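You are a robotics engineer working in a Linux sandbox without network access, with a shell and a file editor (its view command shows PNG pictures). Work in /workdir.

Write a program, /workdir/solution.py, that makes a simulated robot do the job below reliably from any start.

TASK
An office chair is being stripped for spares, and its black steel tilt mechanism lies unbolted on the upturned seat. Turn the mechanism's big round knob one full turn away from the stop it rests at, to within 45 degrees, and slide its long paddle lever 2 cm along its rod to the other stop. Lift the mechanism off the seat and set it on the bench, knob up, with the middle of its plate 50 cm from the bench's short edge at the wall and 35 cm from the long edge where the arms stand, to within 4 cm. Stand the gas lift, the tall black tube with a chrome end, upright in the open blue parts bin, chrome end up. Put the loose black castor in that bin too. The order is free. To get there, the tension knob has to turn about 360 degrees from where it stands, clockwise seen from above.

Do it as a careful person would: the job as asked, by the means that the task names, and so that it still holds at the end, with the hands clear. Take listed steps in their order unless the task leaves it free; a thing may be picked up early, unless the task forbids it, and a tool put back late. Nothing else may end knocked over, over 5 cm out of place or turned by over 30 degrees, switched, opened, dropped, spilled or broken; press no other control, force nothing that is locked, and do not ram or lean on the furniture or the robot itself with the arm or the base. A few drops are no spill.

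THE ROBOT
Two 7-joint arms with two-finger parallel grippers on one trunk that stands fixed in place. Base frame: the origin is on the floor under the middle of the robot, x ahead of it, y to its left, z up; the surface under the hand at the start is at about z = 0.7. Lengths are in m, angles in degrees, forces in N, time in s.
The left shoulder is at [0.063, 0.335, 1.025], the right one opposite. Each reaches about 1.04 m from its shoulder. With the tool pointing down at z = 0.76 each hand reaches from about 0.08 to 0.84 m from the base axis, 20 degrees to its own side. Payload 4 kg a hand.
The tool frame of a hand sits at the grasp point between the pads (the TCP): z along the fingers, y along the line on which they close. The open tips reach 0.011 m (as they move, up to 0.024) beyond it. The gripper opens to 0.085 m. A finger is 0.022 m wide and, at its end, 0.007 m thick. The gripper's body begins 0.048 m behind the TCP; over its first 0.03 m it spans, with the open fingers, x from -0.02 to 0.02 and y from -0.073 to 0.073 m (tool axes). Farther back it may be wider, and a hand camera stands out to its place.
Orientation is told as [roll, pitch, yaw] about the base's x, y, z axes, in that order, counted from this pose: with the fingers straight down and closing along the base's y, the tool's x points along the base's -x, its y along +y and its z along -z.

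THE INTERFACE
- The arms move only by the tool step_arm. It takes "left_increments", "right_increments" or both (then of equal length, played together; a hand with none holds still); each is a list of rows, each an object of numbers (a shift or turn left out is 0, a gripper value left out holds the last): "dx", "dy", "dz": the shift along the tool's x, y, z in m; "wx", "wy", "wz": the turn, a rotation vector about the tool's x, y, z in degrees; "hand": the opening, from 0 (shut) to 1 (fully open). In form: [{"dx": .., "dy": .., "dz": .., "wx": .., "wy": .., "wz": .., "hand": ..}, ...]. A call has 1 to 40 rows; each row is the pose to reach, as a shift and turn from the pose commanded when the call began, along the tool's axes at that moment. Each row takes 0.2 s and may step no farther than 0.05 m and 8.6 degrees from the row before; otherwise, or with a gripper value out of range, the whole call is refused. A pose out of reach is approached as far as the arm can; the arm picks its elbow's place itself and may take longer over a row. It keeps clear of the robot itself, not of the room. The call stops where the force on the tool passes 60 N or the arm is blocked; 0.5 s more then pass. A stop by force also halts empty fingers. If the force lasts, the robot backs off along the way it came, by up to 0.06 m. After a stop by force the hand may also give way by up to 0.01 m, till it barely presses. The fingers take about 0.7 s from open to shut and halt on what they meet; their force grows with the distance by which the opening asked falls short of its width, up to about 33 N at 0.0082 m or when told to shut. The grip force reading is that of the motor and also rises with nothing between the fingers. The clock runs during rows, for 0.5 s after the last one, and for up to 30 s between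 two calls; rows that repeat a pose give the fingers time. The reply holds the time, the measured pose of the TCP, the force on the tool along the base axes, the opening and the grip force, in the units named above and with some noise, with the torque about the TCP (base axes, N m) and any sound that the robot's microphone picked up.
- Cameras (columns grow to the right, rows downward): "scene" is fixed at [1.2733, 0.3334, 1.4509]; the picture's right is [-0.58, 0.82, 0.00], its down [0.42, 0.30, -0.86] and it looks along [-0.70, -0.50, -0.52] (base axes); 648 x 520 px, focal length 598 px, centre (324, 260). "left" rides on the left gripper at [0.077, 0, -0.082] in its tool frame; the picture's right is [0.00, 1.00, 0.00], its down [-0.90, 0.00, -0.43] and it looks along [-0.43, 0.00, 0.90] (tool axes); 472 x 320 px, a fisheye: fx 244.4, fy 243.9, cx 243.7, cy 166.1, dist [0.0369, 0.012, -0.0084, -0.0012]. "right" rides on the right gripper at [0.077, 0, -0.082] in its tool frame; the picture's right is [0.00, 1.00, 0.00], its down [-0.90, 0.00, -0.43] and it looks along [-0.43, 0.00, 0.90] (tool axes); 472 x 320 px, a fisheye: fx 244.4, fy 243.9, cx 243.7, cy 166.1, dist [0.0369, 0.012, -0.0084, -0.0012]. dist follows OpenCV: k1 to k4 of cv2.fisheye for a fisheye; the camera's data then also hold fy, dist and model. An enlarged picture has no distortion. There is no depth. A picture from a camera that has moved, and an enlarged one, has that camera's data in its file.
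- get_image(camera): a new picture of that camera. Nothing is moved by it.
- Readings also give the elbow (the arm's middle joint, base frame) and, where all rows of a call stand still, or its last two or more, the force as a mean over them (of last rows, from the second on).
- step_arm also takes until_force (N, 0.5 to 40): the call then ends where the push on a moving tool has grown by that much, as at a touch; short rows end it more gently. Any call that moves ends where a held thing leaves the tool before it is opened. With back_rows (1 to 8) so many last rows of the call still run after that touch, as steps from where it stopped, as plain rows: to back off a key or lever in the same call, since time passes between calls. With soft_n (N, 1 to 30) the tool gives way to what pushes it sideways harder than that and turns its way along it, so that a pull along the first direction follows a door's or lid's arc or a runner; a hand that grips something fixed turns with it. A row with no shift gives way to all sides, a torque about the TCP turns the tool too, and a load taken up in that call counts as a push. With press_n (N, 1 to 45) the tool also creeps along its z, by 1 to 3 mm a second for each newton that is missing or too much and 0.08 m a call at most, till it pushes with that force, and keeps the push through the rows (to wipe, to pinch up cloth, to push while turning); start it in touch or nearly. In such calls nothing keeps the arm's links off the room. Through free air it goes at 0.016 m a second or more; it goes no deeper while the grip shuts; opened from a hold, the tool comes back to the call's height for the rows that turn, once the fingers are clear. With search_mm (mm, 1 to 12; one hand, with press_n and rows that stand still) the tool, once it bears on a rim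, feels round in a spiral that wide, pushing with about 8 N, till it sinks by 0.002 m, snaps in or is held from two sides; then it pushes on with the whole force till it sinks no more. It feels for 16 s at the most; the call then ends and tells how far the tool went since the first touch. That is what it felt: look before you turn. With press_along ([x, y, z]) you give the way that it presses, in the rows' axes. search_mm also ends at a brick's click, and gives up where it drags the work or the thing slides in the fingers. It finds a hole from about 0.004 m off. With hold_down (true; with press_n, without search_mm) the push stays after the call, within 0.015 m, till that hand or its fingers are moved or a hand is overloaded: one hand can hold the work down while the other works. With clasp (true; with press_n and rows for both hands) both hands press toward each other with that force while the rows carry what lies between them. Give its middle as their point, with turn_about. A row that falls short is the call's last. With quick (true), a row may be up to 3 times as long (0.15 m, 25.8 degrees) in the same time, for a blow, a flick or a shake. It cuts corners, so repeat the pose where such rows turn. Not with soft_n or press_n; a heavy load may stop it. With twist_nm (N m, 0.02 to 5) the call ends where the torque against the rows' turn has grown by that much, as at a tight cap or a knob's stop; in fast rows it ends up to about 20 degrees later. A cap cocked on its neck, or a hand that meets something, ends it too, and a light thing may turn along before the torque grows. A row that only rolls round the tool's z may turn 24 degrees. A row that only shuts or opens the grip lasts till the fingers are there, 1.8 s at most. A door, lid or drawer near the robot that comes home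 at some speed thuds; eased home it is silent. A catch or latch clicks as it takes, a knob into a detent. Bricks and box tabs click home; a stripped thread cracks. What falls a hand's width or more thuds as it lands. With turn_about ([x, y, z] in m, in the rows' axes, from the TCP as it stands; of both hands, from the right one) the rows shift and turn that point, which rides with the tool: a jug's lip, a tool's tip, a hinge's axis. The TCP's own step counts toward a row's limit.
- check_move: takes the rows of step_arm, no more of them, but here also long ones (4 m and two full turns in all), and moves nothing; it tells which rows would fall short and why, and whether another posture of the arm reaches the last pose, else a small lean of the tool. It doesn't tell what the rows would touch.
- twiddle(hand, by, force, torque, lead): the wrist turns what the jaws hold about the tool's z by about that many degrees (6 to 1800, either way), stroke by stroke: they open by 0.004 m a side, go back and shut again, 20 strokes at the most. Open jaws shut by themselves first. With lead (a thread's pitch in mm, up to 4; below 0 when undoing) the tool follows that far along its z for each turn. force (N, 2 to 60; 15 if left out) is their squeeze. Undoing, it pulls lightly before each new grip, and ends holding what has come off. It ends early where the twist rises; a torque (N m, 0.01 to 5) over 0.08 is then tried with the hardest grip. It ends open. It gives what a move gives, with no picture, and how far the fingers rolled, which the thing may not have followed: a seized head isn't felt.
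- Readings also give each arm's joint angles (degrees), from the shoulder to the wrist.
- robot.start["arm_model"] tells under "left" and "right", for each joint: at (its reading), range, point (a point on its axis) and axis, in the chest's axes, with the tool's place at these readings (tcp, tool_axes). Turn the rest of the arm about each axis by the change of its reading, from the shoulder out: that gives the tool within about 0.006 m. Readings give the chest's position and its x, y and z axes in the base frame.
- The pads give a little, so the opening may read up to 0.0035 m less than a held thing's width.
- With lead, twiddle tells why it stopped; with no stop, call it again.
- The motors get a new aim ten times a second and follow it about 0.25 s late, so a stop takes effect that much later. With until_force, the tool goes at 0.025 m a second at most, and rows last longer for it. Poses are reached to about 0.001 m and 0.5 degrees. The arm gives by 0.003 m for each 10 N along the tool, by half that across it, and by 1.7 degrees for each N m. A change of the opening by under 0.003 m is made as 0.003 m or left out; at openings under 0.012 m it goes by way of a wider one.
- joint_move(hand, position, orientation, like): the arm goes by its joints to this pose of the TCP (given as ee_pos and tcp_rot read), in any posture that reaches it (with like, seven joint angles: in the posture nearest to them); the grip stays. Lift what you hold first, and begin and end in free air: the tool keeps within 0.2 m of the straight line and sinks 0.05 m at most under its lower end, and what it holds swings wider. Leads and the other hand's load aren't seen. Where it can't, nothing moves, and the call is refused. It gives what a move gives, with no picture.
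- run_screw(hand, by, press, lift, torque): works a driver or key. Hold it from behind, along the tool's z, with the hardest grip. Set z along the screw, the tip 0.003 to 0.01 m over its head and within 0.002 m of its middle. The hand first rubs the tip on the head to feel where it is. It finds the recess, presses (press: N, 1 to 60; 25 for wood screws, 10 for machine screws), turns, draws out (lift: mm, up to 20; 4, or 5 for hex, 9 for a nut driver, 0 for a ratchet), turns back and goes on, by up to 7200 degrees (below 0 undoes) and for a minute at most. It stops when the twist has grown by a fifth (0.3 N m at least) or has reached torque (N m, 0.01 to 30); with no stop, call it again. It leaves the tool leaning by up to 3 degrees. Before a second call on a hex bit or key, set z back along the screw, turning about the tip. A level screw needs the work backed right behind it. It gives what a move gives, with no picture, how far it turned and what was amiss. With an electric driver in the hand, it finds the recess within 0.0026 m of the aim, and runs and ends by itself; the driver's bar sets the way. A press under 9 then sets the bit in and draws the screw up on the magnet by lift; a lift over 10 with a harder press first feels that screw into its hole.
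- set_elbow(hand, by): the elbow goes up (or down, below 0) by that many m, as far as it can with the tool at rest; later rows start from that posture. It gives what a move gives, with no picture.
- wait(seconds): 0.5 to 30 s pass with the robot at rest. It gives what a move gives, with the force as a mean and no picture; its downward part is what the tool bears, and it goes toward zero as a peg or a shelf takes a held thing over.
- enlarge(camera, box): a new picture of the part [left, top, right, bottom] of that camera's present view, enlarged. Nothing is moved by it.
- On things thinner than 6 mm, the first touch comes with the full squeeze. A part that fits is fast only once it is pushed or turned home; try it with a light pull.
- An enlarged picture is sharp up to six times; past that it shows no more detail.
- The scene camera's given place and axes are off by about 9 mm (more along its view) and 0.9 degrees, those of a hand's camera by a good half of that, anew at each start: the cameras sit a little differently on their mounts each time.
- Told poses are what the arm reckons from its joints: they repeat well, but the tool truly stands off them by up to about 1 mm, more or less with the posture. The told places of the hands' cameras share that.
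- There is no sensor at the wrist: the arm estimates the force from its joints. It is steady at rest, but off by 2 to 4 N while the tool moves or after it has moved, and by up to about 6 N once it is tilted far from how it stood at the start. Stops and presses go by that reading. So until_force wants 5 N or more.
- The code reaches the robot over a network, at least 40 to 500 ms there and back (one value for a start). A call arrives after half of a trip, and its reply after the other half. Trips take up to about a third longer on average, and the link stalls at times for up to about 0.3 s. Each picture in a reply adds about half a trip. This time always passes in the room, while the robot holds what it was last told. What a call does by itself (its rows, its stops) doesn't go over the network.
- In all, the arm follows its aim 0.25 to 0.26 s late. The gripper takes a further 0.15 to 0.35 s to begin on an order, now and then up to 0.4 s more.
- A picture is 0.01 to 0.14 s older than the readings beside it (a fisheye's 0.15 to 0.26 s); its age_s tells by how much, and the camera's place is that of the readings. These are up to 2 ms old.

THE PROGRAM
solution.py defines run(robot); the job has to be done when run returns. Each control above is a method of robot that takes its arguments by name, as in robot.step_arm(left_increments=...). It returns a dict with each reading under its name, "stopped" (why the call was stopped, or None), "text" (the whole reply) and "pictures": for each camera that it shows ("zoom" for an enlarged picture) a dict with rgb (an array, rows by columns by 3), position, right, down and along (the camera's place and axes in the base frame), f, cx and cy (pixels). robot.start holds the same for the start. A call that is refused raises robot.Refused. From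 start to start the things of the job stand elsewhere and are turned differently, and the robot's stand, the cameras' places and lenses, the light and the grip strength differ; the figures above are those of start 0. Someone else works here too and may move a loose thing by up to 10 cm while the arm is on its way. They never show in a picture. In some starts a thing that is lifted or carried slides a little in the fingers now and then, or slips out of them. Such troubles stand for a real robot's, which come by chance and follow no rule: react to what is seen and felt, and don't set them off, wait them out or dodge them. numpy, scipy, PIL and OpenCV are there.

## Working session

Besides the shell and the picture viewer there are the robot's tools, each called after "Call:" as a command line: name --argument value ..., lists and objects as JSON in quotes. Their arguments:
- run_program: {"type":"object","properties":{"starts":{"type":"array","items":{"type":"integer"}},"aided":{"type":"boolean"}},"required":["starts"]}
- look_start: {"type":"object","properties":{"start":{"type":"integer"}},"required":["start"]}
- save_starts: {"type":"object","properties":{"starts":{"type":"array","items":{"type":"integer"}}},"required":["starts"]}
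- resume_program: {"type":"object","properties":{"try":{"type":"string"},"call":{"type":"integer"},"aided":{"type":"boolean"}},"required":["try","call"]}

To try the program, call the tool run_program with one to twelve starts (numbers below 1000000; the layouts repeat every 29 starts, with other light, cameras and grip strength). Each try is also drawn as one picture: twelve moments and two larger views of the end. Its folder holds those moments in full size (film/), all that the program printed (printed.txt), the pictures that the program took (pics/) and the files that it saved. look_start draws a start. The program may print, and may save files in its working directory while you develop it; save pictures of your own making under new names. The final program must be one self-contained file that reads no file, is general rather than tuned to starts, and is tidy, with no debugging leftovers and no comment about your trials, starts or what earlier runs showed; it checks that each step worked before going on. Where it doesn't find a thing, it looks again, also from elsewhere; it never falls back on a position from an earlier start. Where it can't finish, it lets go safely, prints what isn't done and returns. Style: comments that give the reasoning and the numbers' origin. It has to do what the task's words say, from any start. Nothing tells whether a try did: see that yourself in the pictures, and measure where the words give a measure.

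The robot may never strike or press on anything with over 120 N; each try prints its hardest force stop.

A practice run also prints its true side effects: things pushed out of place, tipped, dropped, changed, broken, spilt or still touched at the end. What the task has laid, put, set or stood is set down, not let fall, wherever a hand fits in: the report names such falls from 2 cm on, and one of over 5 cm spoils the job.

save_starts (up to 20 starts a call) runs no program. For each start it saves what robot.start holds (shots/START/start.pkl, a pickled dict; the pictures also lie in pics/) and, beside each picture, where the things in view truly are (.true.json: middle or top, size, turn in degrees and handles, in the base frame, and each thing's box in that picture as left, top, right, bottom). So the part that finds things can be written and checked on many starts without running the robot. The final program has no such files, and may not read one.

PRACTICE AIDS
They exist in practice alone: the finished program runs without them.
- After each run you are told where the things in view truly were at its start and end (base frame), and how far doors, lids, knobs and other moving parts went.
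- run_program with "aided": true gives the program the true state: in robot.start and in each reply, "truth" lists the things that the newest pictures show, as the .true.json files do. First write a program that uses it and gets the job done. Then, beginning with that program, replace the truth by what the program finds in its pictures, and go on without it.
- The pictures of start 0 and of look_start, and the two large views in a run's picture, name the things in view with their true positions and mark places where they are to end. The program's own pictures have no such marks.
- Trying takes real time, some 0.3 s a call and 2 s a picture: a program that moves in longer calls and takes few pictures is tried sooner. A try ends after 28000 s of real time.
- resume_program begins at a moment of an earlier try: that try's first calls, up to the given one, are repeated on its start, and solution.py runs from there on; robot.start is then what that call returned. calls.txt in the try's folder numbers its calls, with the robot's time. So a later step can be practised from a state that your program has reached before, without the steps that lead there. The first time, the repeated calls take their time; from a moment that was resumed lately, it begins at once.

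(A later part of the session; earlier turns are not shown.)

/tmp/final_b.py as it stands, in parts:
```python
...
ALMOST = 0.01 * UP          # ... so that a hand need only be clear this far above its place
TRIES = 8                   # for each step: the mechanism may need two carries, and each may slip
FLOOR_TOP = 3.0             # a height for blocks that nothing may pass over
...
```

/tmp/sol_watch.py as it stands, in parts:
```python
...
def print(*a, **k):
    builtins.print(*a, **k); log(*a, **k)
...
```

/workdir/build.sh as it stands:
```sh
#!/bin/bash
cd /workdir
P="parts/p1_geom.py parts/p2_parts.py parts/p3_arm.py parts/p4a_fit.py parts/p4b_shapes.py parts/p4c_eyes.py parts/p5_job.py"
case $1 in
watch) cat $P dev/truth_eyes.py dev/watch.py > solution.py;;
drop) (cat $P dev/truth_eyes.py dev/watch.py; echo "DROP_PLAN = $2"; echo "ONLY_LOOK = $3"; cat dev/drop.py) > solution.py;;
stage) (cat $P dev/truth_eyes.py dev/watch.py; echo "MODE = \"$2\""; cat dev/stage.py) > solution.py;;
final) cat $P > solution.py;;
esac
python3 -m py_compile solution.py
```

Call:
run_program --starts '[220,221,222,223,224,225,226,227,228,229,230,231]'

```text
start 220: the program ran to its end; ended at 456 s after 172 calls; force stops 0; side effects: none; picture: runs/026_start220/film.png
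truly, at the start (base frame, m): tension knob middle [0.874, -0.122, 0.823], turned to 0.0 degrees (shut 0.0, open 720.0); tilt lock lever middle [0.676, -0.212, 0.776], slid to 0.0 (shut 0.0, open 0.02); tilt mechanism middle [0.874, -0.177, 0.792], turned -90.0 degrees; assembly bench top [0.638, 0.2, 0.7], turned -90.0 degrees; spare gas lift middle [0.533, -0.421, 0.872], turned 13.0 degrees; blue parts bin middle [0.432, -0.034, 0.762], turned -161.0 degrees; spare castor middle [0.406, 0.153, 0.727], turned -90.0 degrees; spare castor wheel middle [0.438, 0.15, 0.727], turned to 0.0 degrees (shut 0.0, open 360.0)
truly, at the end (base frame, m): tension knob middle [0.559, 0.368, 0.764], turned to 360.7 degrees (shut 0.0, open 720.0); tilt lock lever middle [0.58, 0.132, 0.721], slid to 0.02 (shut 0.0, open 0.02); tilt mechanism middle [0.611, 0.351, 0.733], turned -17.0 degrees; assembly bench top [0.638, 0.2, 0.7], turned -90.0 degrees; spare gas lift middle [0.424, -0.104, 0.876], turned 23.0 degrees; blue parts bin middle [0.432, -0.034, 0.762], turned -161.0 degrees; spare castor middle [0.437, 0.01, 0.731], turned -160.0 degrees; valve button of the spare gas lift middle [0.424, -0.104, 1.052], slid to -0.0 (shut 0.0, open 0.003)
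truly, parts that move: tension knob turns from 0 (shut) to 720 (open) degrees: 0 at the start, 0 to 360.7 on the way, 360.7 at the end; tilt lock lever slides from 0 (shut) to 20 (open) mm: 0 at the start, 0 to 20 on the way, 20 at the end; spare castor wheel turns from 0 (shut) to 360 (open) degrees: 0 at the start, 0 to 1.3 on the way, 0.7 at the end; valve button of the spare gas lift slides from 0 (shut) to 3 (open) mm: -0 at the start, -0 to -0 on the way, -0 at the end
Trying to set the tilt mechanism at its place on the bench: the right arm stopped short: stopped (right hand): the held thing left the tool; the commanded pose is now the measured one
All done.

start 221: the program ran to its end; ended at 407 s after 156 calls; force stops 0; side effects: none; picture: runs/026_start221/film.png
truly, at the start (base frame, m): tension knob middle [0.824, -0.072, 0.823], turned to 0.0 degrees (shut 0.0, open 720.0); tilt lock lever middle [0.626, -0.162, 0.776], slid to 0.0 (shut 0.0, open 0.02); tilt mechanism middle [0.824, -0.127, 0.792], turned -90.0 degrees; assembly bench top [0.588, 0.25, 0.7], turned -90.0 degrees; spare gas lift middle [0.237, -0.181, 0.872], turned 158.0 degrees; blue parts bin middle [0.279, 0.009, 0.762], turned -18.0 degrees; spare castor middle [0.356, 0.203, 0.727], turned -90.0 degrees; valve button of the spare gas lift middle [0.237, -0.181, 1.049], slid to -0.0 (shut 0.0, open 0.003)
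truly, at the end (base frame, m): tension knob middle [0.559, 0.445, 0.764], turned to 361.3 degrees (shut 0.0, open 720.0); tilt lock lever middle [0.325, 0.405, 0.721], slid to 0.02 (shut 0.0, open 0.02); tilt mechanism middle [0.547, 0.391, 0.733], turned -103.0 degrees; assembly bench top [0.588, 0.25, 0.7], turned -90.0 degrees; spare gas lift middle [0.281, -0.052, 0.876], turned 150.0 degrees; blue parts bin middle [0.279, 0.009, 0.762], turned -18.0 degrees; spare castor middle [0.268, 0.027, 0.731], turned -79.0 degrees; valve button of the spare gas lift middle [0.281, -0.052, 1.052], slid to -0.0 (shut 0.0, open 0.003)
truly, parts that move: tension knob turns from 0 (shut) to 720 (open) degrees: 0 at the start, 0 to 361.3 on the way, 361.3 at the end; tilt lock lever slides from 0 (shut) to 20 (open) mm: 0 at the start, 0 to 20 on the way, 20 at the end; valve button of the spare gas lift slides from 0 (shut) to 3 (open) mm: -0 at the start, -0 to -0 on the way, -0 at the end; spare castor wheel turns from 0 (shut) to 360 (open) degrees: 0 at the start, 0 to 0.3 on the way, 0.3 at the end
All done.

start 222: the program ran to its end; ended at 468 s after 155 calls; force stops 0; side effects: none; picture: runs/026_start222/film.png
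truly, at the start (base frame, m): tension knob middle [0.924, -0.172, 0.823], turned to 0.0 degrees (shut 0.0, open 720.0); tilt lock lever middle [0.726, -0.262, 0.776], slid to 0.0 (shut 0.0, open 0.02); tilt mechanism middle [0.924, -0.227, 0.792], turned -90.0 degrees; assembly bench top [0.688, 0.15, 0.7], turned -90.0 degrees; spare gas lift middle [0.517, -0.402, 0.872], turned 4.0 degrees; blue parts bin middle [0.462, -0.224, 0.762], turned -2.0 degrees; spare castor middle [0.456, 0.103, 0.727], turned -90.0 degrees; valve button of the spare gas lift middle [0.517, -0.402, 1.049], slid to -0.0 (shut 0.0, open 0.003); spare castor wheel middle [0.488, 0.1, 0.727], turned to 0.0 degrees (shut 0.0, open 360.0)
truly, at the end (base frame, m): tension knob middle [0.613, 0.336, 0.764], turned to 354.7 degrees (shut 0.0, open 720.0); tilt lock lever middle [0.567, 0.104, 0.721], slid to 0.02 (shut 0.0, open 0.02); tilt mechanism middle [0.659, 0.306, 0.733], turned -34.0 degrees; assembly bench top [0.688, 0.15, 0.7], turned -90.0 degrees; spare gas lift middle [0.479, -0.17, 0.876], turned 11.0 degrees; blue parts bin middle [0.462, -0.224, 0.762], turned -2.0 degrees; spare castor middle [0.439, -0.235, 0.731], turned -101.0 degrees; valve button of the spare gas lift middle [0.479, -0.17, 1.052], slid to -0.0 (shut 0.0, open 0.003)
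truly, parts that move: tension knob turns from 0 (shut) to 720 (open) degrees: 0 at the start, 0 to 354.7 on the way, 354.7 at the end; tilt lock lever slides from 0 (shut) to 20 (open) mm: 0 at the start, 0 to 20 on the way, 20 at the end; valve button of the spare gas lift slides from 0 (shut) to 3 (open) mm: -0 at the start, -0 to -0 on the way, -0 at the end; spare castor wheel turns from 0 (shut) to 360 (open) degrees: 0 at the start, -1 to 0 on the way, -1 at the end
All done.

start 223: the program ran to its end; ended at 478 s after 187 calls; force stops 0; side effects: none; picture: runs/026_start223/film.png
truly, at the start (base frame, m): tension knob middle [0.874, -0.122, 0.823], turned to 0.0 degrees (shut 0.0, open 720.0); tilt lock lever middle [0.676, -0.212, 0.776], slid to 0.0 (shut 0.0, open 0.02); tilt mechanism middle [0.874, -0.177, 0.792], turned -90.0 degrees; assembly bench top [0.638, 0.2, 0.7], turned -90.0 degrees; spare gas lift middle [0.393, -0.251, 0.872], turned -176.0 degrees; blue parts bin middle [0.344, -0.067, 0.762], turned 102.0 degrees; spare castor middle [0.406, 0.153, 0.727], turned -90.0 degrees; valve button of the spare gas lift middle [0.393, -0.251, 1.049], slid to -0.0 (shut 0.0, open 0.003); spare castor wheel middle [0.438, 0.15, 0.727], turned to 0.0 degrees (shut 0.0, open 360.0)
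truly, at the end (base frame, m): tension knob middle [0.578, 0.396, 0.764], turned to 361.0 degrees (shut 0.0, open 720.0); tilt lock lever middle [0.449, 0.197, 0.721], slid to 0.02 (shut 0.0, open 0.02); tilt mechanism middle [0.609, 0.351, 0.733], turned -56.0 degrees; assembly bench top [0.638, 0.2, 0.7], turned -90.0 degrees; spare gas lift middle [0.29, -0.06, 0.876], turned 176.0 degrees; blue parts bin middle [0.344, -0.067, 0.762], turned 102.0 degrees; spare castor middle [0.352, -0.055, 0.731], turned -135.0 degrees; valve button of the spare gas lift middle [0.29, -0.06, 1.052], slid to -0.0 (shut 0.0, open 0.003)
truly, parts that move: tension knob turns from 0 (shut) to 720 (open) degrees: 0 at the start, 0 to 361 on the way, 361 at the end; tilt lock lever slides from 0 (shut) to 20 (open) mm: 0 at the start, 0 to 20 on the way, 20 at the end; valve button of the spare gas lift slides from 0 (shut) to 3 (open) mm: -0 at the start, -0 to -0 on the way, -0 at the end; spare castor wheel turns from 0 (shut) to 360 (open) degrees: 0 at the start, -0.7 to 0 on the way, -0.7 at the end
All done.

start 224: the program ran to its end; ended at 490 s after 185 calls; force stops 0; side effects: none; picture: runs/026_start224/film.png
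truly, at the start (base frame, m): tension knob middle [0.824, -0.122, 0.823], turned to 0.0 degrees (shut 0.0, open 720.0); tilt lock lever middle [0.626, -0.212, 0.776], slid to 0.0 (shut 0.0, open 0.02); tilt mechanism middle [0.824, -0.177, 0.792], turned -90.0 degrees; assembly bench top [0.588, 0.2, 0.7], turned -90.0 degrees; spare gas lift middle [0.389, -0.236, 0.872], turned -45.0 degrees; blue parts bin middle [0.315, -0.08, 0.762], turned 79.0 degrees; spare castor middle [0.356, 0.153, 0.727], turned -90.0 degrees; valve button of the spare gas lift middle [0.389, -0.236, 1.049], slid to -0.0 (shut 0.0, open 0.003); spare castor wheel middle [0.388, 0.15, 0.727], turned to 0.0 degrees (shut 0.0, open 360.0)
truly, at the end (base frame, m): tension knob middle [0.511, 0.367, 0.764], turned to 358.9 degrees (shut 0.0, open 720.0); tilt lock lever middle [0.544, 0.132, 0.721], slid to 0.02 (shut 0.0, open 0.02); tilt mechanism middle [0.564, 0.353, 0.733], turned -15.0 degrees; assembly bench top [0.588, 0.2, 0.7], turned -90.0 degrees; spare gas lift middle [0.261, -0.057, 0.876], turned -36.0 degrees; blue parts bin middle [0.315, -0.08, 0.762], turned 79.0 degrees; spare castor middle [0.32, -0.105, 0.731], turned -22.0 degrees; valve button of the spare gas lift middle [0.261, -0.057, 1.052], slid to -0.0 (shut 0.0, open 0.003)
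truly, parts that move: tension knob turns from 0 (shut) to 720 (open) degrees: 0 at the start, 0 to 358.9 on the way, 358.9 at the end; tilt lock lever slides from 0 (shut) to 20 (open) mm: 0 at the start, 0 to 20 on the way, 20 at the end; valve button of the spare gas lift slides from 0 (shut) to 3 (open) mm: -0 at the start, -0 to -0 on the way, -0 at the end; spare castor wheel turns from 0 (shut) to 360 (open) degrees: 0 at the start, -0.3 to 0.2 on the way, 0.2 at the end
All done.

start 225: the program ran to its end; ended at 484 s after 189 calls; force stops 0; side effects: none; picture: runs/026_start225/film.png
truly, at the start (base frame, m): tension knob middle [0.824, -0.122, 0.823], turned to 0.0 degrees (shut 0.0, open 720.0); tilt lock lever middle [0.626, -0.212, 0.776], slid to 0.0 (shut 0.0, open 0.02); tilt mechanism middle [0.824, -0.177, 0.792], turned -90.0 degrees; assembly bench top [0.588, 0.2, 0.7], turned -90.0 degrees; spare gas lift middle [0.468, -0.249, 0.872], turned 95.0 degrees; blue parts bin middle [0.373, -0.024, 0.762], turned 113.0 degrees; spare castor middle [0.356, 0.153, 0.727], turned -90.0 degrees; valve button of the spare gas lift middle [0.468, -0.249, 1.049], slid to -0.0 (shut 0.0, open 0.003); spare castor wheel middle [0.388, 0.15, 0.727], turned to 0.0 degrees (shut 0.0, open 360.0)
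truly, at the end (base frame, m): tension knob middle [0.505, 0.354, 0.764], turned to 356.8 degrees (shut 0.0, open 720.0); tilt lock lever middle [0.584, 0.131, 0.721], slid to 0.02 (shut 0.0, open 0.02); tilt mechanism middle [0.56, 0.352, 0.733], turned -3.0 degrees; assembly bench top [0.588, 0.2, 0.7], turned -90.0 degrees; spare gas lift middle [0.318, -0.029, 0.876], turned 98.0 degrees; blue parts bin middle [0.373, -0.024, 0.762], turned 113.0 degrees; spare castor middle [0.379, -0.01, 0.731], turned -126.0 degrees; valve button of the spare gas lift middle [0.318, -0.029, 1.052], slid to -0.0 (shut 0.0, open 0.003)
truly, parts that move: tension knob turns from 0 (shut) to 720 (open) degrees: 0 at the start, 0 to 356.8 on the way, 356.8 at the end; tilt lock lever slides from 0 (shut) to 20 (open) mm: 0 at the start, 0 to 20 on the way, 20 at the end; valve button of the spare gas lift slides from 0 (shut) to 3 (open) mm: -0 at the start, -0 to -0 on the way, -0 at the end; spare castor wheel turns from 0 (shut) to 360 (open) degrees: 0 at the start, -1.3 to 0 on the way, -1 at the end
All done.

start 226: the program ran to its end; ended at 438 s after 155 calls; force stops 0; side effects: none; picture: runs/026_start226/film.png
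truly, at the start (base frame, m): tension knob middle [0.924, -0.172, 0.823], turned to 0.0 degrees (shut 0.0, open 720.0); tilt lock lever middle [0.726, -0.262, 0.776], slid to 0.0 (shut 0.0, open 0.02); tilt mechanism middle [0.924, -0.227, 0.792], turned -90.0 degrees; assembly bench top [0.688, 0.15, 0.7], turned -90.0 degrees; spare gas lift middle [0.567, -0.374, 0.872], turned -88.0 degrees; blue parts bin middle [0.421, -0.238, 0.762], turned 82.0 degrees; spare castor middle [0.456, 0.103, 0.727], turned -90.0 degrees; valve button of the spare gas lift middle [0.567, -0.374, 1.049], slid to -0.0 (shut 0.0, open 0.003)
truly, at the end (base frame, m): tension knob middle [0.61, 0.328, 0.764], turned to 353.3 degrees (shut 0.0, open 720.0); tilt lock lever middle [0.56, 0.096, 0.721], slid to 0.02 (shut 0.0, open 0.02); tilt mechanism middle [0.655, 0.297, 0.733], turned -35.0 degrees; assembly bench top [0.688, 0.15, 0.7], turned -90.0 degrees; spare gas lift middle [0.374, -0.222, 0.876], turned -79.0 degrees; blue parts bin middle [0.421, -0.238, 0.762], turned 82.0 degrees; spare castor middle [0.435, -0.259, 0.731], turned -13.0 degrees; valve button of the spare gas lift middle [0.373, -0.222, 1.052], slid to -0.0 (shut 0.0, open 0.003)
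truly, parts that move: tension knob turns from 0 (shut) to 720 (open) degrees: 0 at the start, 0 to 353.3 on the way, 353.3 at the end; tilt lock lever slides from 0 (shut) to 20 (open) mm: 0 at the start, 0 to 20 on the way, 20 at the end; valve button of the spare gas lift slides from 0 (shut) to 3 (open) mm: -0 at the start, -0 to -0 on the way, -0 at the end; spare castor wheel turns from 0 (shut) to 360 (open) degrees: 0 at the start, -2.6 to 0.5 on the way, -2.6 at the end
All done.

start 227: the program ran to its end; ended at 492 s after 181 calls; force stops 0; side effects: none; picture: runs/026_start227/film.png
truly, at the start (base frame, m): tension knob middle [0.874, -0.122, 0.823], turned to 0.0 degrees (shut 0.0, open 720.0); tilt lock lever middle [0.676, -0.212, 0.776], slid to 0.0 (shut 0.0, open 0.02); tilt mechanism middle [0.874, -0.177, 0.792], turned -90.0 degrees; assembly bench top [0.638, 0.2, 0.7], turned -90.0 degrees; spare gas lift middle [0.378, -0.407, 0.872], turned 15.0 degrees; blue parts bin middle [0.426, -0.006, 0.762], turned 70.0 degrees; spare castor middle [0.406, 0.153, 0.727], turned -90.0 degrees; valve button of the spare gas lift middle [0.378, -0.407, 1.049], slid to -0.0 (shut 0.0, open 0.003)
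truly, at the end (base frame, m): tension knob middle [0.555, 0.355, 0.764], turned to 357.1 degrees (shut 0.0, open 720.0); tilt lock lever middle [0.595, 0.121, 0.721], slid to 0.02 (shut 0.0, open 0.02); tilt mechanism middle [0.608, 0.343, 0.733], turned -13.0 degrees; assembly bench top [0.638, 0.2, 0.7], turned -90.0 degrees; spare gas lift middle [0.475, -0.045, 0.876], turned 17.0 degrees; blue parts bin middle [0.426, -0.006, 0.762], turned 70.0 degrees; spare castor middle [0.381, 0.013, 0.731], turned -129.0 degrees; valve button of the spare gas lift middle [0.475, -0.045, 1.052], slid to -0.0 (shut 0.0, open 0.003)
truly, parts that move: tension knob turns from 0 (shut) to 720 (open) degrees: 0 at the start, 0 to 357.1 on the way, 357.1 at the end; tilt lock lever slides from 0 (shut) to 20 (open) mm: 0 at the start, 0 to 20 on the way, 20 at the end; valve button of the spare gas lift slides from 0 (shut) to 3 (open) mm: -0 at the start, -0 to -0 on the way, -0 at the end; spare castor wheel turns from 0 (shut) to 360 (open) degrees: 0 at the start, 0 to 1.1 on the way, 1 at the end
All done.

start 228: the program ran to its end; ended at 415 s after 156 calls; force stops 0; side effects: none; picture: runs/026_start228/film.png
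truly, at the start (base frame, m): tension knob middle [0.824, -0.122, 0.823], turned to 0.0 degrees (shut 0.0, open 720.0); tilt lock lever middle [0.626, -0.212, 0.776], slid to 0.0 (shut 0.0, open 0.02); tilt mechanism middle [0.824, -0.177, 0.792], turned -90.0 degrees; assembly bench top [0.588, 0.2, 0.7], turned -90.0 degrees; spare gas lift middle [0.283, -0.406, 0.872], turned 82.0 degrees; blue parts bin middle [0.308, -0.266, 0.762], turned -89.0 degrees; spare castor middle [0.356, 0.153, 0.727], turned -90.0 degrees; valve button of the spare gas lift middle [0.283, -0.406, 1.049], slid to -0.0 (shut 0.0, open 0.003)
truly, at the end (base frame, m): tension knob middle [0.505, 0.344, 0.764], turned to 359.6 degrees (shut 0.0, open 720.0); tilt lock lever middle [0.544, 0.111, 0.721], slid to 0.02 (shut 0.0, open 0.02); tilt mechanism middle [0.559, 0.332, 0.733], turned -13.0 degrees; assembly bench top [0.588, 0.2, 0.7], turned -90.0 degrees; spare gas lift middle [0.374, -0.245, 0.876], turned 83.0 degrees; blue parts bin middle [0.308, -0.266, 0.762], turned -89.0 degrees; spare castor middle [0.271, -0.253, 0.731], turned -130.0 degrees; valve button of the spare gas lift middle [0.374, -0.245, 1.052], slid to -0.0 (shut 0.0, open 0.003)
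truly, parts that move: tension knob turns from 0 (shut) to 720 (open) degrees: 0 at the start, 0 to 359.6 on the way, 359.6 at the end; tilt lock lever slides from 0 (shut) to 20 (open) mm: 0 at the start, 0 to 20 on the way, 20 at the end; valve button of the spare gas lift slides from 0 (shut) to 3 (open) mm: -0 at the start, -0 to -0 on the way, -0 at the end; spare castor wheel turns from 0 (shut) to 360 (open) degrees: 0 at the start, 0 to 0 on the way, 0 at the end
All done.

start 229: the program ran to its end; ended at 457 s after 184 calls; force stops 0; side effects: none; picture: runs/026_start229/film.png
truly, at the start (base frame, m): tension knob middle [0.824, -0.071, 0.823], turned to 0.0 degrees (shut 0.0, open 720.0); tilt lock lever middle [0.626, -0.162, 0.776], slid to 0.0 (shut 0.0, open 0.02); tilt mechanism middle [0.824, -0.127, 0.792], turned -90.0 degrees; assembly bench top [0.588, 0.25, 0.7], turned -90.0 degrees; spare gas lift middle [0.417, -0.345, 0.872], turned -113.0 degrees; blue parts bin middle [0.298, -0.026, 0.762], turned -12.0 degrees; spare castor middle [0.356, 0.203, 0.727], turned -90.0 degrees; valve button of the spare gas lift middle [0.417, -0.345, 1.049], slid to -0.0 (shut 0.0, open 0.003)
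truly, at the end (base frame, m): tension knob middle [0.507, 0.424, 0.764], turned to 359.7 degrees (shut 0.0, open 720.0); tilt lock lever middle [0.482, 0.189, 0.721], slid to 0.02 (shut 0.0, open 0.02); tilt mechanism middle [0.555, 0.398, 0.733], turned -29.0 degrees; assembly bench top [0.588, 0.25, 0.7], turned -90.0 degrees; spare gas lift middle [0.329, 0.029, 0.876], turned -116.0 degrees; blue parts bin middle [0.298, -0.026, 0.762], turned -12.0 degrees; spare castor middle [0.268, -0.029, 0.731], turned -111.0 degrees; valve button of the spare gas lift middle [0.329, 0.029, 1.052], slid to -0.0 (shut 0.0, open 0.003)
truly, parts that move: tension knob turns from 0 (shut) to 720 (open) degrees: 0 at the start, 0 to 359.7 on the way, 359.7 at the end; tilt lock lever slides from 0 (shut) to 20 (open) mm: 0 at the start, 0 to 20 on the way, 20 at the end; valve button of the spare gas lift slides from 0 (shut) to 3 (open) mm: -0 at the start, -0 to -0 on the way, -0 at the end; spare castor wheel turns from 0 (shut) to 360 (open) degrees: 0 at the start, -0.4 to 0 on the way, -0.4 at the end
All done.

start 230: the program ran to its end; ended at 717 s after 267 calls; force stops 0; side effects: none; picture: runs/026_start230/film.png
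truly, at the start (base frame, m): tension knob middle [0.874, -0.072, 0.823], turned to 0.0 degrees (shut 0.0, open 720.0); tilt lock lever middle [0.676, -0.162, 0.776], slid to 0.0 (shut 0.0, open 0.02); tilt mechanism middle [0.874, -0.127, 0.792], turned -90.0 degrees; assembly bench top [0.638, 0.25, 0.7], turned -90.0 degrees; spare gas lift middle [0.461, -0.333, 0.872], turned -112.0 degrees; blue parts bin middle [0.41, -0.128, 0.762], turned -1.0 degrees; spare castor middle [0.406, 0.203, 0.727], turned -90.0 degrees; valve button of the spare gas lift middle [0.461, -0.333, 1.049], slid to -0.0 (shut 0.0, open 0.003)
truly, at the end (base frame, m): tension knob middle [0.559, 0.423, 0.764], turned to 376.5 degrees (shut 0.0, open 720.0); tilt lock lever middle [0.56, 0.186, 0.721], slid to 0.02 (shut 0.0, open 0.02); tilt mechanism middle [0.61, 0.402, 0.733], turned -22.0 degrees; assembly bench top [0.638, 0.25, 0.7], turned -90.0 degrees; spare gas lift middle [0.388, -0.195, 0.876], turned -104.0 degrees; blue parts bin middle [0.41, -0.128, 0.762], turned -1.0 degrees; spare castor middle [0.388, -0.111, 0.731], turned -100.0 degrees; valve button of the spare gas lift middle [0.388, -0.195, 1.052], slid to -0.0 (shut 0.0, open 0.003)
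truly, parts that move: tension knob turns from 0 (shut) to 720 (open) degrees: 0 at the start, 0 to 376.5 on the way, 376.5 at the end; tilt lock lever slides from 0 (shut) to 20 (open) mm: 0 at the start, 0 to 20 on the way, 20 at the end; valve button of the spare gas lift slides from 0 (shut) to 3 (open) mm: -0 at the start, -0 to -0 on the way, -0 at the end; spare castor wheel turns from 0 (shut) to 360 (open) degrees: 0 at the start, -0.7 to 0 on the way, -0.7 at the end
Trying to set the tilt mechanism at its place on the bench: the left arm stopped short: stopped (left hand): the held thing left the tool; the commanded pose is now the measured one
Trying to set the tilt mechanism at its place on the bench: the left arm stopped short: stopped (left hand): the held thing left the tool; the commanded pose is now the measured one
Trying to set the tilt mechanism at its place on the bench: the left arm stopped short: stopped (left hand): the held thing left the tool; the commanded pose is now the measured one
All done.

start 231: the program ran to its end; ended at 460 s after 188 calls; force stops 0; side effects: none; picture: runs/026_start231/film.png
truly, at the start (base frame, m): tension knob middle [0.824, -0.072, 0.823], turned to 0.0 degrees (shut 0.0, open 720.0); tilt lock lever middle [0.626, -0.162, 0.776], slid to 0.0 (shut 0.0, open 0.02); tilt mechanism middle [0.824, -0.127, 0.792], turned -90.0 degrees; assembly bench top [0.588, 0.25, 0.7], turned -90.0 degrees; spare gas lift middle [0.422, -0.3, 0.872], turned -93.0 degrees; blue parts bin middle [0.328, -0.059, 0.762], turned 69.0 degrees; spare castor middle [0.356, 0.203, 0.727], turned -90.0 degrees; valve button of the spare gas lift middle [0.422, -0.3, 1.049], slid to -0.0 (shut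 0.0, open 0.003); spare castor wheel middle [0.388, 0.2, 0.727], turned to 0.0 degrees (shut 0.0, open 360.0)
truly, at the end (base frame, m): tension knob middle [0.508, 0.41, 0.764], turned to 361.3 degrees (shut 0.0, open 720.0); tilt lock lever middle [0.569, 0.181, 0.721], slid to 0.02 (shut 0.0, open 0.02); tilt mechanism middle [0.563, 0.402, 0.733], turned -8.0 degrees; assembly bench top [0.588, 0.25, 0.7], turned -90.0 degrees; spare gas lift middle [0.29, -0.029, 0.876], turned -93.0 degrees; blue parts bin middle [0.328, -0.059, 0.762], turned 69.0 degrees; spare castor middle [0.333, -0.091, 0.731], turned -30.0 degrees; valve button of the spare gas lift middle [0.29, -0.029, 1.052], slid to -0.0 (shut 0.0, open 0.003)
truly, parts that move: tension knob turns from 0 (shut) to 720 (open) degrees: 0 at the start, 0 to 361.3 on the way, 361.3 at the end; tilt lock lever slides from 0 (shut) to 20 (open) mm: 0 at the start, 0 to 20 on the way, 20 at the end; valve button of the spare gas lift slides from 0 (shut) to 3 (open) mm: -0 at the start, -0 to -0 on the way, -0 at the end; spare castor wheel turns from 0 (shut) to 360 (open) degrees: 0 at the start, -0.3 to 0 on the way, -0.2 at the end
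All done.
```

```bash
cd /workdir; python3 - <<'E'
import numpy as np
# start: bench, mechanism, bin(x,y,turn), gas, castor  (true values reported for the end of each try)
D={220:((.638,.2),(.611,.351),(.432,-.034,-161),(.424,-.104),(.437,.01)),221:((.588,.25),(.547,.391),(.279,.009,-18),(.281,-.052),(.268,.027)),
222:((.688,.15),(.659,.306),(.462,-.224,-2),(.479,-.17),(.439,-.235)),223:((.638,.2),(.609,.351),(.344,-.067,102),(.29,-.06),(.352,-.055)),
224:((.588,.2),(.564,.353),(.315,-.08,79),(.261,-.057),(.32,-.105)),225:((.588,.2),(.56,.352),(.373,-.024,113),(.318,-.029),(.379,-.01)),
226:((.688,.15),(.655,.297),(.421,-.238,82),(.374,-.222),(.435,-.259)),227:((.638,.2),(.608,.343),(.426,-.006,70),(.475,-.045),(.381,.013)),
228:((.588,.2),(.559,.332),(.308,-.266,-89),(.374,-.245),(.271,-.253)),229:((.588,.25),(.555,.398),(.298,-.026,-12),(.329,.029),(.268,-.029)),
230:((.638,.25),(.61,.402),(.41,-.128,-1),(.388,-.195),(.388,-.111)),231:((.588,.25),(.563,.402),(.328,-.059,69),(.29,-.029),(.333,-.091))}
for n,(b,m,B,g,c) in D.items():
    a=np.radians(B[2]-90); R=np.array([[np.cos(a),np.sin(a)],[-np.sin(a),np.cos(a)]])
    print(n,'from wall edge %.3f from arm edge %.3f miss %.0f mm'%(b[1]+.65-m[1],m[0]-(b[0]-.39),1000*np.hypot(*(np.array(m)-b-[-.04,.15]))),'gas in bin axes',(R@(np.array(g)-B[:2])).round(3),'castor',(R@(np.array(c)-B[:2])).round(3))
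E
```

```text
220 from wall edge 0.499 from arm edge 0.363 miss 13 mm gas in bin axes [-0.064  0.03 ] castor [ 0.04  -0.019]
221 from wall edge 0.509 from arm edge 0.349 miss 9 mm gas in bin axes [0.057 0.021] castor [-0.014 -0.016]
222 from wall edge 0.494 from arm edge 0.361 miss 13 mm gas in bin axes [-0.055  0.015] castor [ 0.012 -0.023]
223 from wall edge 0.499 from arm edge 0.361 miss 11 mm gas in bin axes [-0.051  0.018] castor [0.01 0.01]
224 from wall edge 0.497 from arm edge 0.366 miss 16 mm gas in bin axes [-0.057  0.012] castor [ 0.01  -0.024]
225 from wall edge 0.498 from arm edge 0.362 miss 12 mm gas in bin axes [-0.053  0.017] castor [0.011 0.011]
226 from wall edge 0.503 from arm edge 0.357 miss 8 mm gas in bin axes [-0.049  0.009] castor [ 0.017 -0.019]
227 from wall edge 0.507 from arm edge 0.360 miss 12 mm gas in bin axes [ 0.059 -0.02 ] castor [-0.049  0.002]
228 from wall edge 0.518 from arm edge 0.361 miss 21 mm gas in bin axes [-0.066 -0.02 ] castor [ 0.037 -0.014]
229 from wall edge 0.502 from arm edge 0.357 miss 7 mm gas in bin axes [-0.06   0.019] castor [ 0.009 -0.029]
230 from wall edge 0.498 from arm edge 0.362 miss 12 mm gas in bin axes [ 0.067 -0.021] castor [-0.017 -0.022]
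231 from wall edge 0.498 from arm edge 0.365 miss 15 mm gas in bin axes [-0.046  0.014] castor [ 0.016 -0.028]
```

View /workdir/runs/026_start230/film.png

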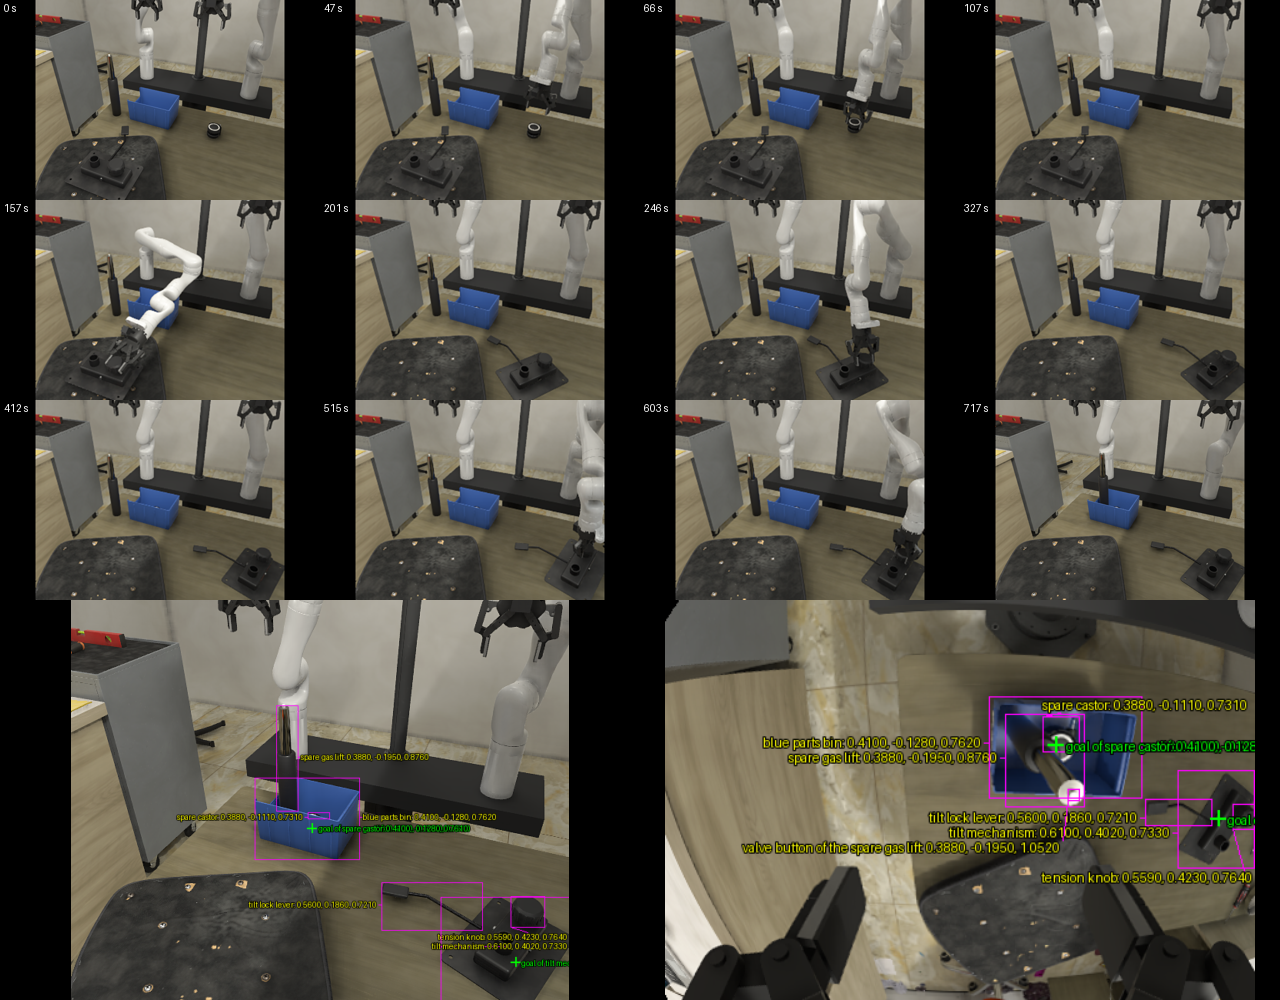

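```bash
cd /workdir; grep -n -B7 -A2 "left the tool; the commanded pose is now th$\|left the tool" runs/025_start129/log.txt | grep -v "Trying\|fit \|FIND\|STEP" | sed 's/ q \[[^]]*\]//' | cut -c1-175 | head -34; echo; for d in runs/025* runs/020*; do echo -n "$(basename $d | cut -c10-):$(grep -o 'w 0.05[5-8][0-9]* [0-9.]*' $d/log.txt | awk '$3>15{s+=$3;n++} END{printf "%.0f", s/n}'):$(grep -c 'Trying to set the tilt' $d/log.txt) "; done
```

```text
143-   83  227.9 joint l [0.6301, 0.2748, 0.8026] [0, 30, -144] F [1.0, -0.3, 0.9] T [-0.1, 0.23, 0.03] w 0.0851 0.1 
144-   84  229.3 joint l [0.6384, 0.2801, 0.7673] [0, 30, -144] F [2.5, 0.4, 0.3] T [-0.23, 0.26, 0.03] w 0.0851 0.1 
145-   85  231.2 step_ l [0.6389, 0.2794, 0.7679] [0, 30, -144] F [4.9, -1.8, 0.3] T [-0.12, 0.42, 0.08] w 0.0568 19.0 
146-   86  232.5 joint l [0.6413, 0.2783, 0.7751] [-4, 30, -146] F [1.8, 2.3, -10.0] T [-0.31, 0.39, -0.06] w 0.0568 19.3 
147-        truth {'mech': (0.686, 0.245, 0.738, -41.0, 2)}
148-   87  233.7 joint l [0.643, 0.2731, 0.7885] [-9, 29, -148] F [2.4, 0.0, -13.1] T [0.16, 0.58, 0.07] w 0.0568 19.5 
149-        truth {'mech': (0.686, 0.242, 0.747, -40.0, 7)}
150:   88  235.3 joint l [0.6529, 0.2655, 0.8132] [-15, 30, -152] F [2.4, -0.8, -0.7] T [0.06, 0.26, 0.23] w 0.0032 1.8 stopped (left hand): the held thing left the tool; the 
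151-        truth {'mech': (0.689, 0.24, 0.733, -41.0, 0)}
153-   89  237.0 wait l [0.653, 0.2654, 0.8119] [-15, 30, -152] F [2.4, -0.3, -0.9] T [-0.16, 0.21, 0.13] w 0.0 16.3 
154-   90  238.2 step_ l [0.653, 0.2653, 0.812] [-15, 30, -152] F [2.2, -0.4, -1.0] T [-0.13, 0.19, 0.14] w 0.0161 0.0 
--
189-        truth {'mech': (0.692, 0.237, 0.733, -41.0, 0)}
190-  110  316.8 joint l [0.6526, 0.2639, 0.798] [-11, 29, -150] F [0.9, 1.3, -8.5] T [-0.32, -0.04, -0.05] w 0.0573 19.6 
191-        truth {'mech': (0.694, 0.233, 0.739, -41.0, 3)}
192-  111  318.2 joint l [0.6555, 0.2575, 0.8103] [-16, 29, -153] F [2.8, -1.6, -10.5] T [-0.3, 0.02, 0.17] w 0.0573 20.3 
193-        truth {'mech': (0.695, 0.23, 0.748, -40.0, 7)}
194-  112  319.6 joint l [0.6629, 0.249, 0.828] [-23, 28, -156] F [3.2, 1.0, -12.0] T [-0.17, 0.16, 0.31] w 0.0573 20.0 
195-        truth {'mech': (0.697, 0.227, 0.761, -39.0, 14)}
196:  113  321.1 joint l [0.6645, 0.2465, 0.8855] [-23, 28, -156] F [2.8, -0.6, -2.0] T [0.18, 0.26, 0.2] w 0.0 14.1 stopped (left hand): the held thing left the tool; the com
197-        truth {'mech': (0.685, 0.242, 0.733, -40.0, 0), 'knob': (4.6,), 'lever': (0.0006,)}
199-  114  322.7 wait l [0.6648, 0.2462, 0.8857] [-23, 28, -156] F [2.8, -0.7, -1.6] T [0.11, 0.21, 0.12] w 0.0 14.0 
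200-  115  324.0 step_ l [0.6648, 0.2462, 0.8857] [-23, 28, -156] F [2.7, -0.7, -1.7] T [0.12, 0.2, 0.1] w 0.0161 0.0 

120:37:0 121:33:1 122:33:0 123:36:0 124:40:0 125:25:0 126:20:0 127:21:0 128:43:0 129:20:2 130:34:0 131:28:0 0:32:0 41:32:0 43:36:2 48:34:1 55:41:0 56:35:1 66:35:1 71:44:0 
```

```bash
cd /workdir; sed -i 's/^TRIES = 8                   # for each step/TRIES = 12                  # for each step/' parts/p5_job.py; grep -n "^TRIES" parts/p5_job.py; ./build.sh final; cp solution.py /tmp/final_c.py; diff /tmp/final_b.py /tmp/final_c.py | wc -l
```

```text
11:TRIES = 12                  # for each step: the mechanism may need two carries, and each may slip
4
```

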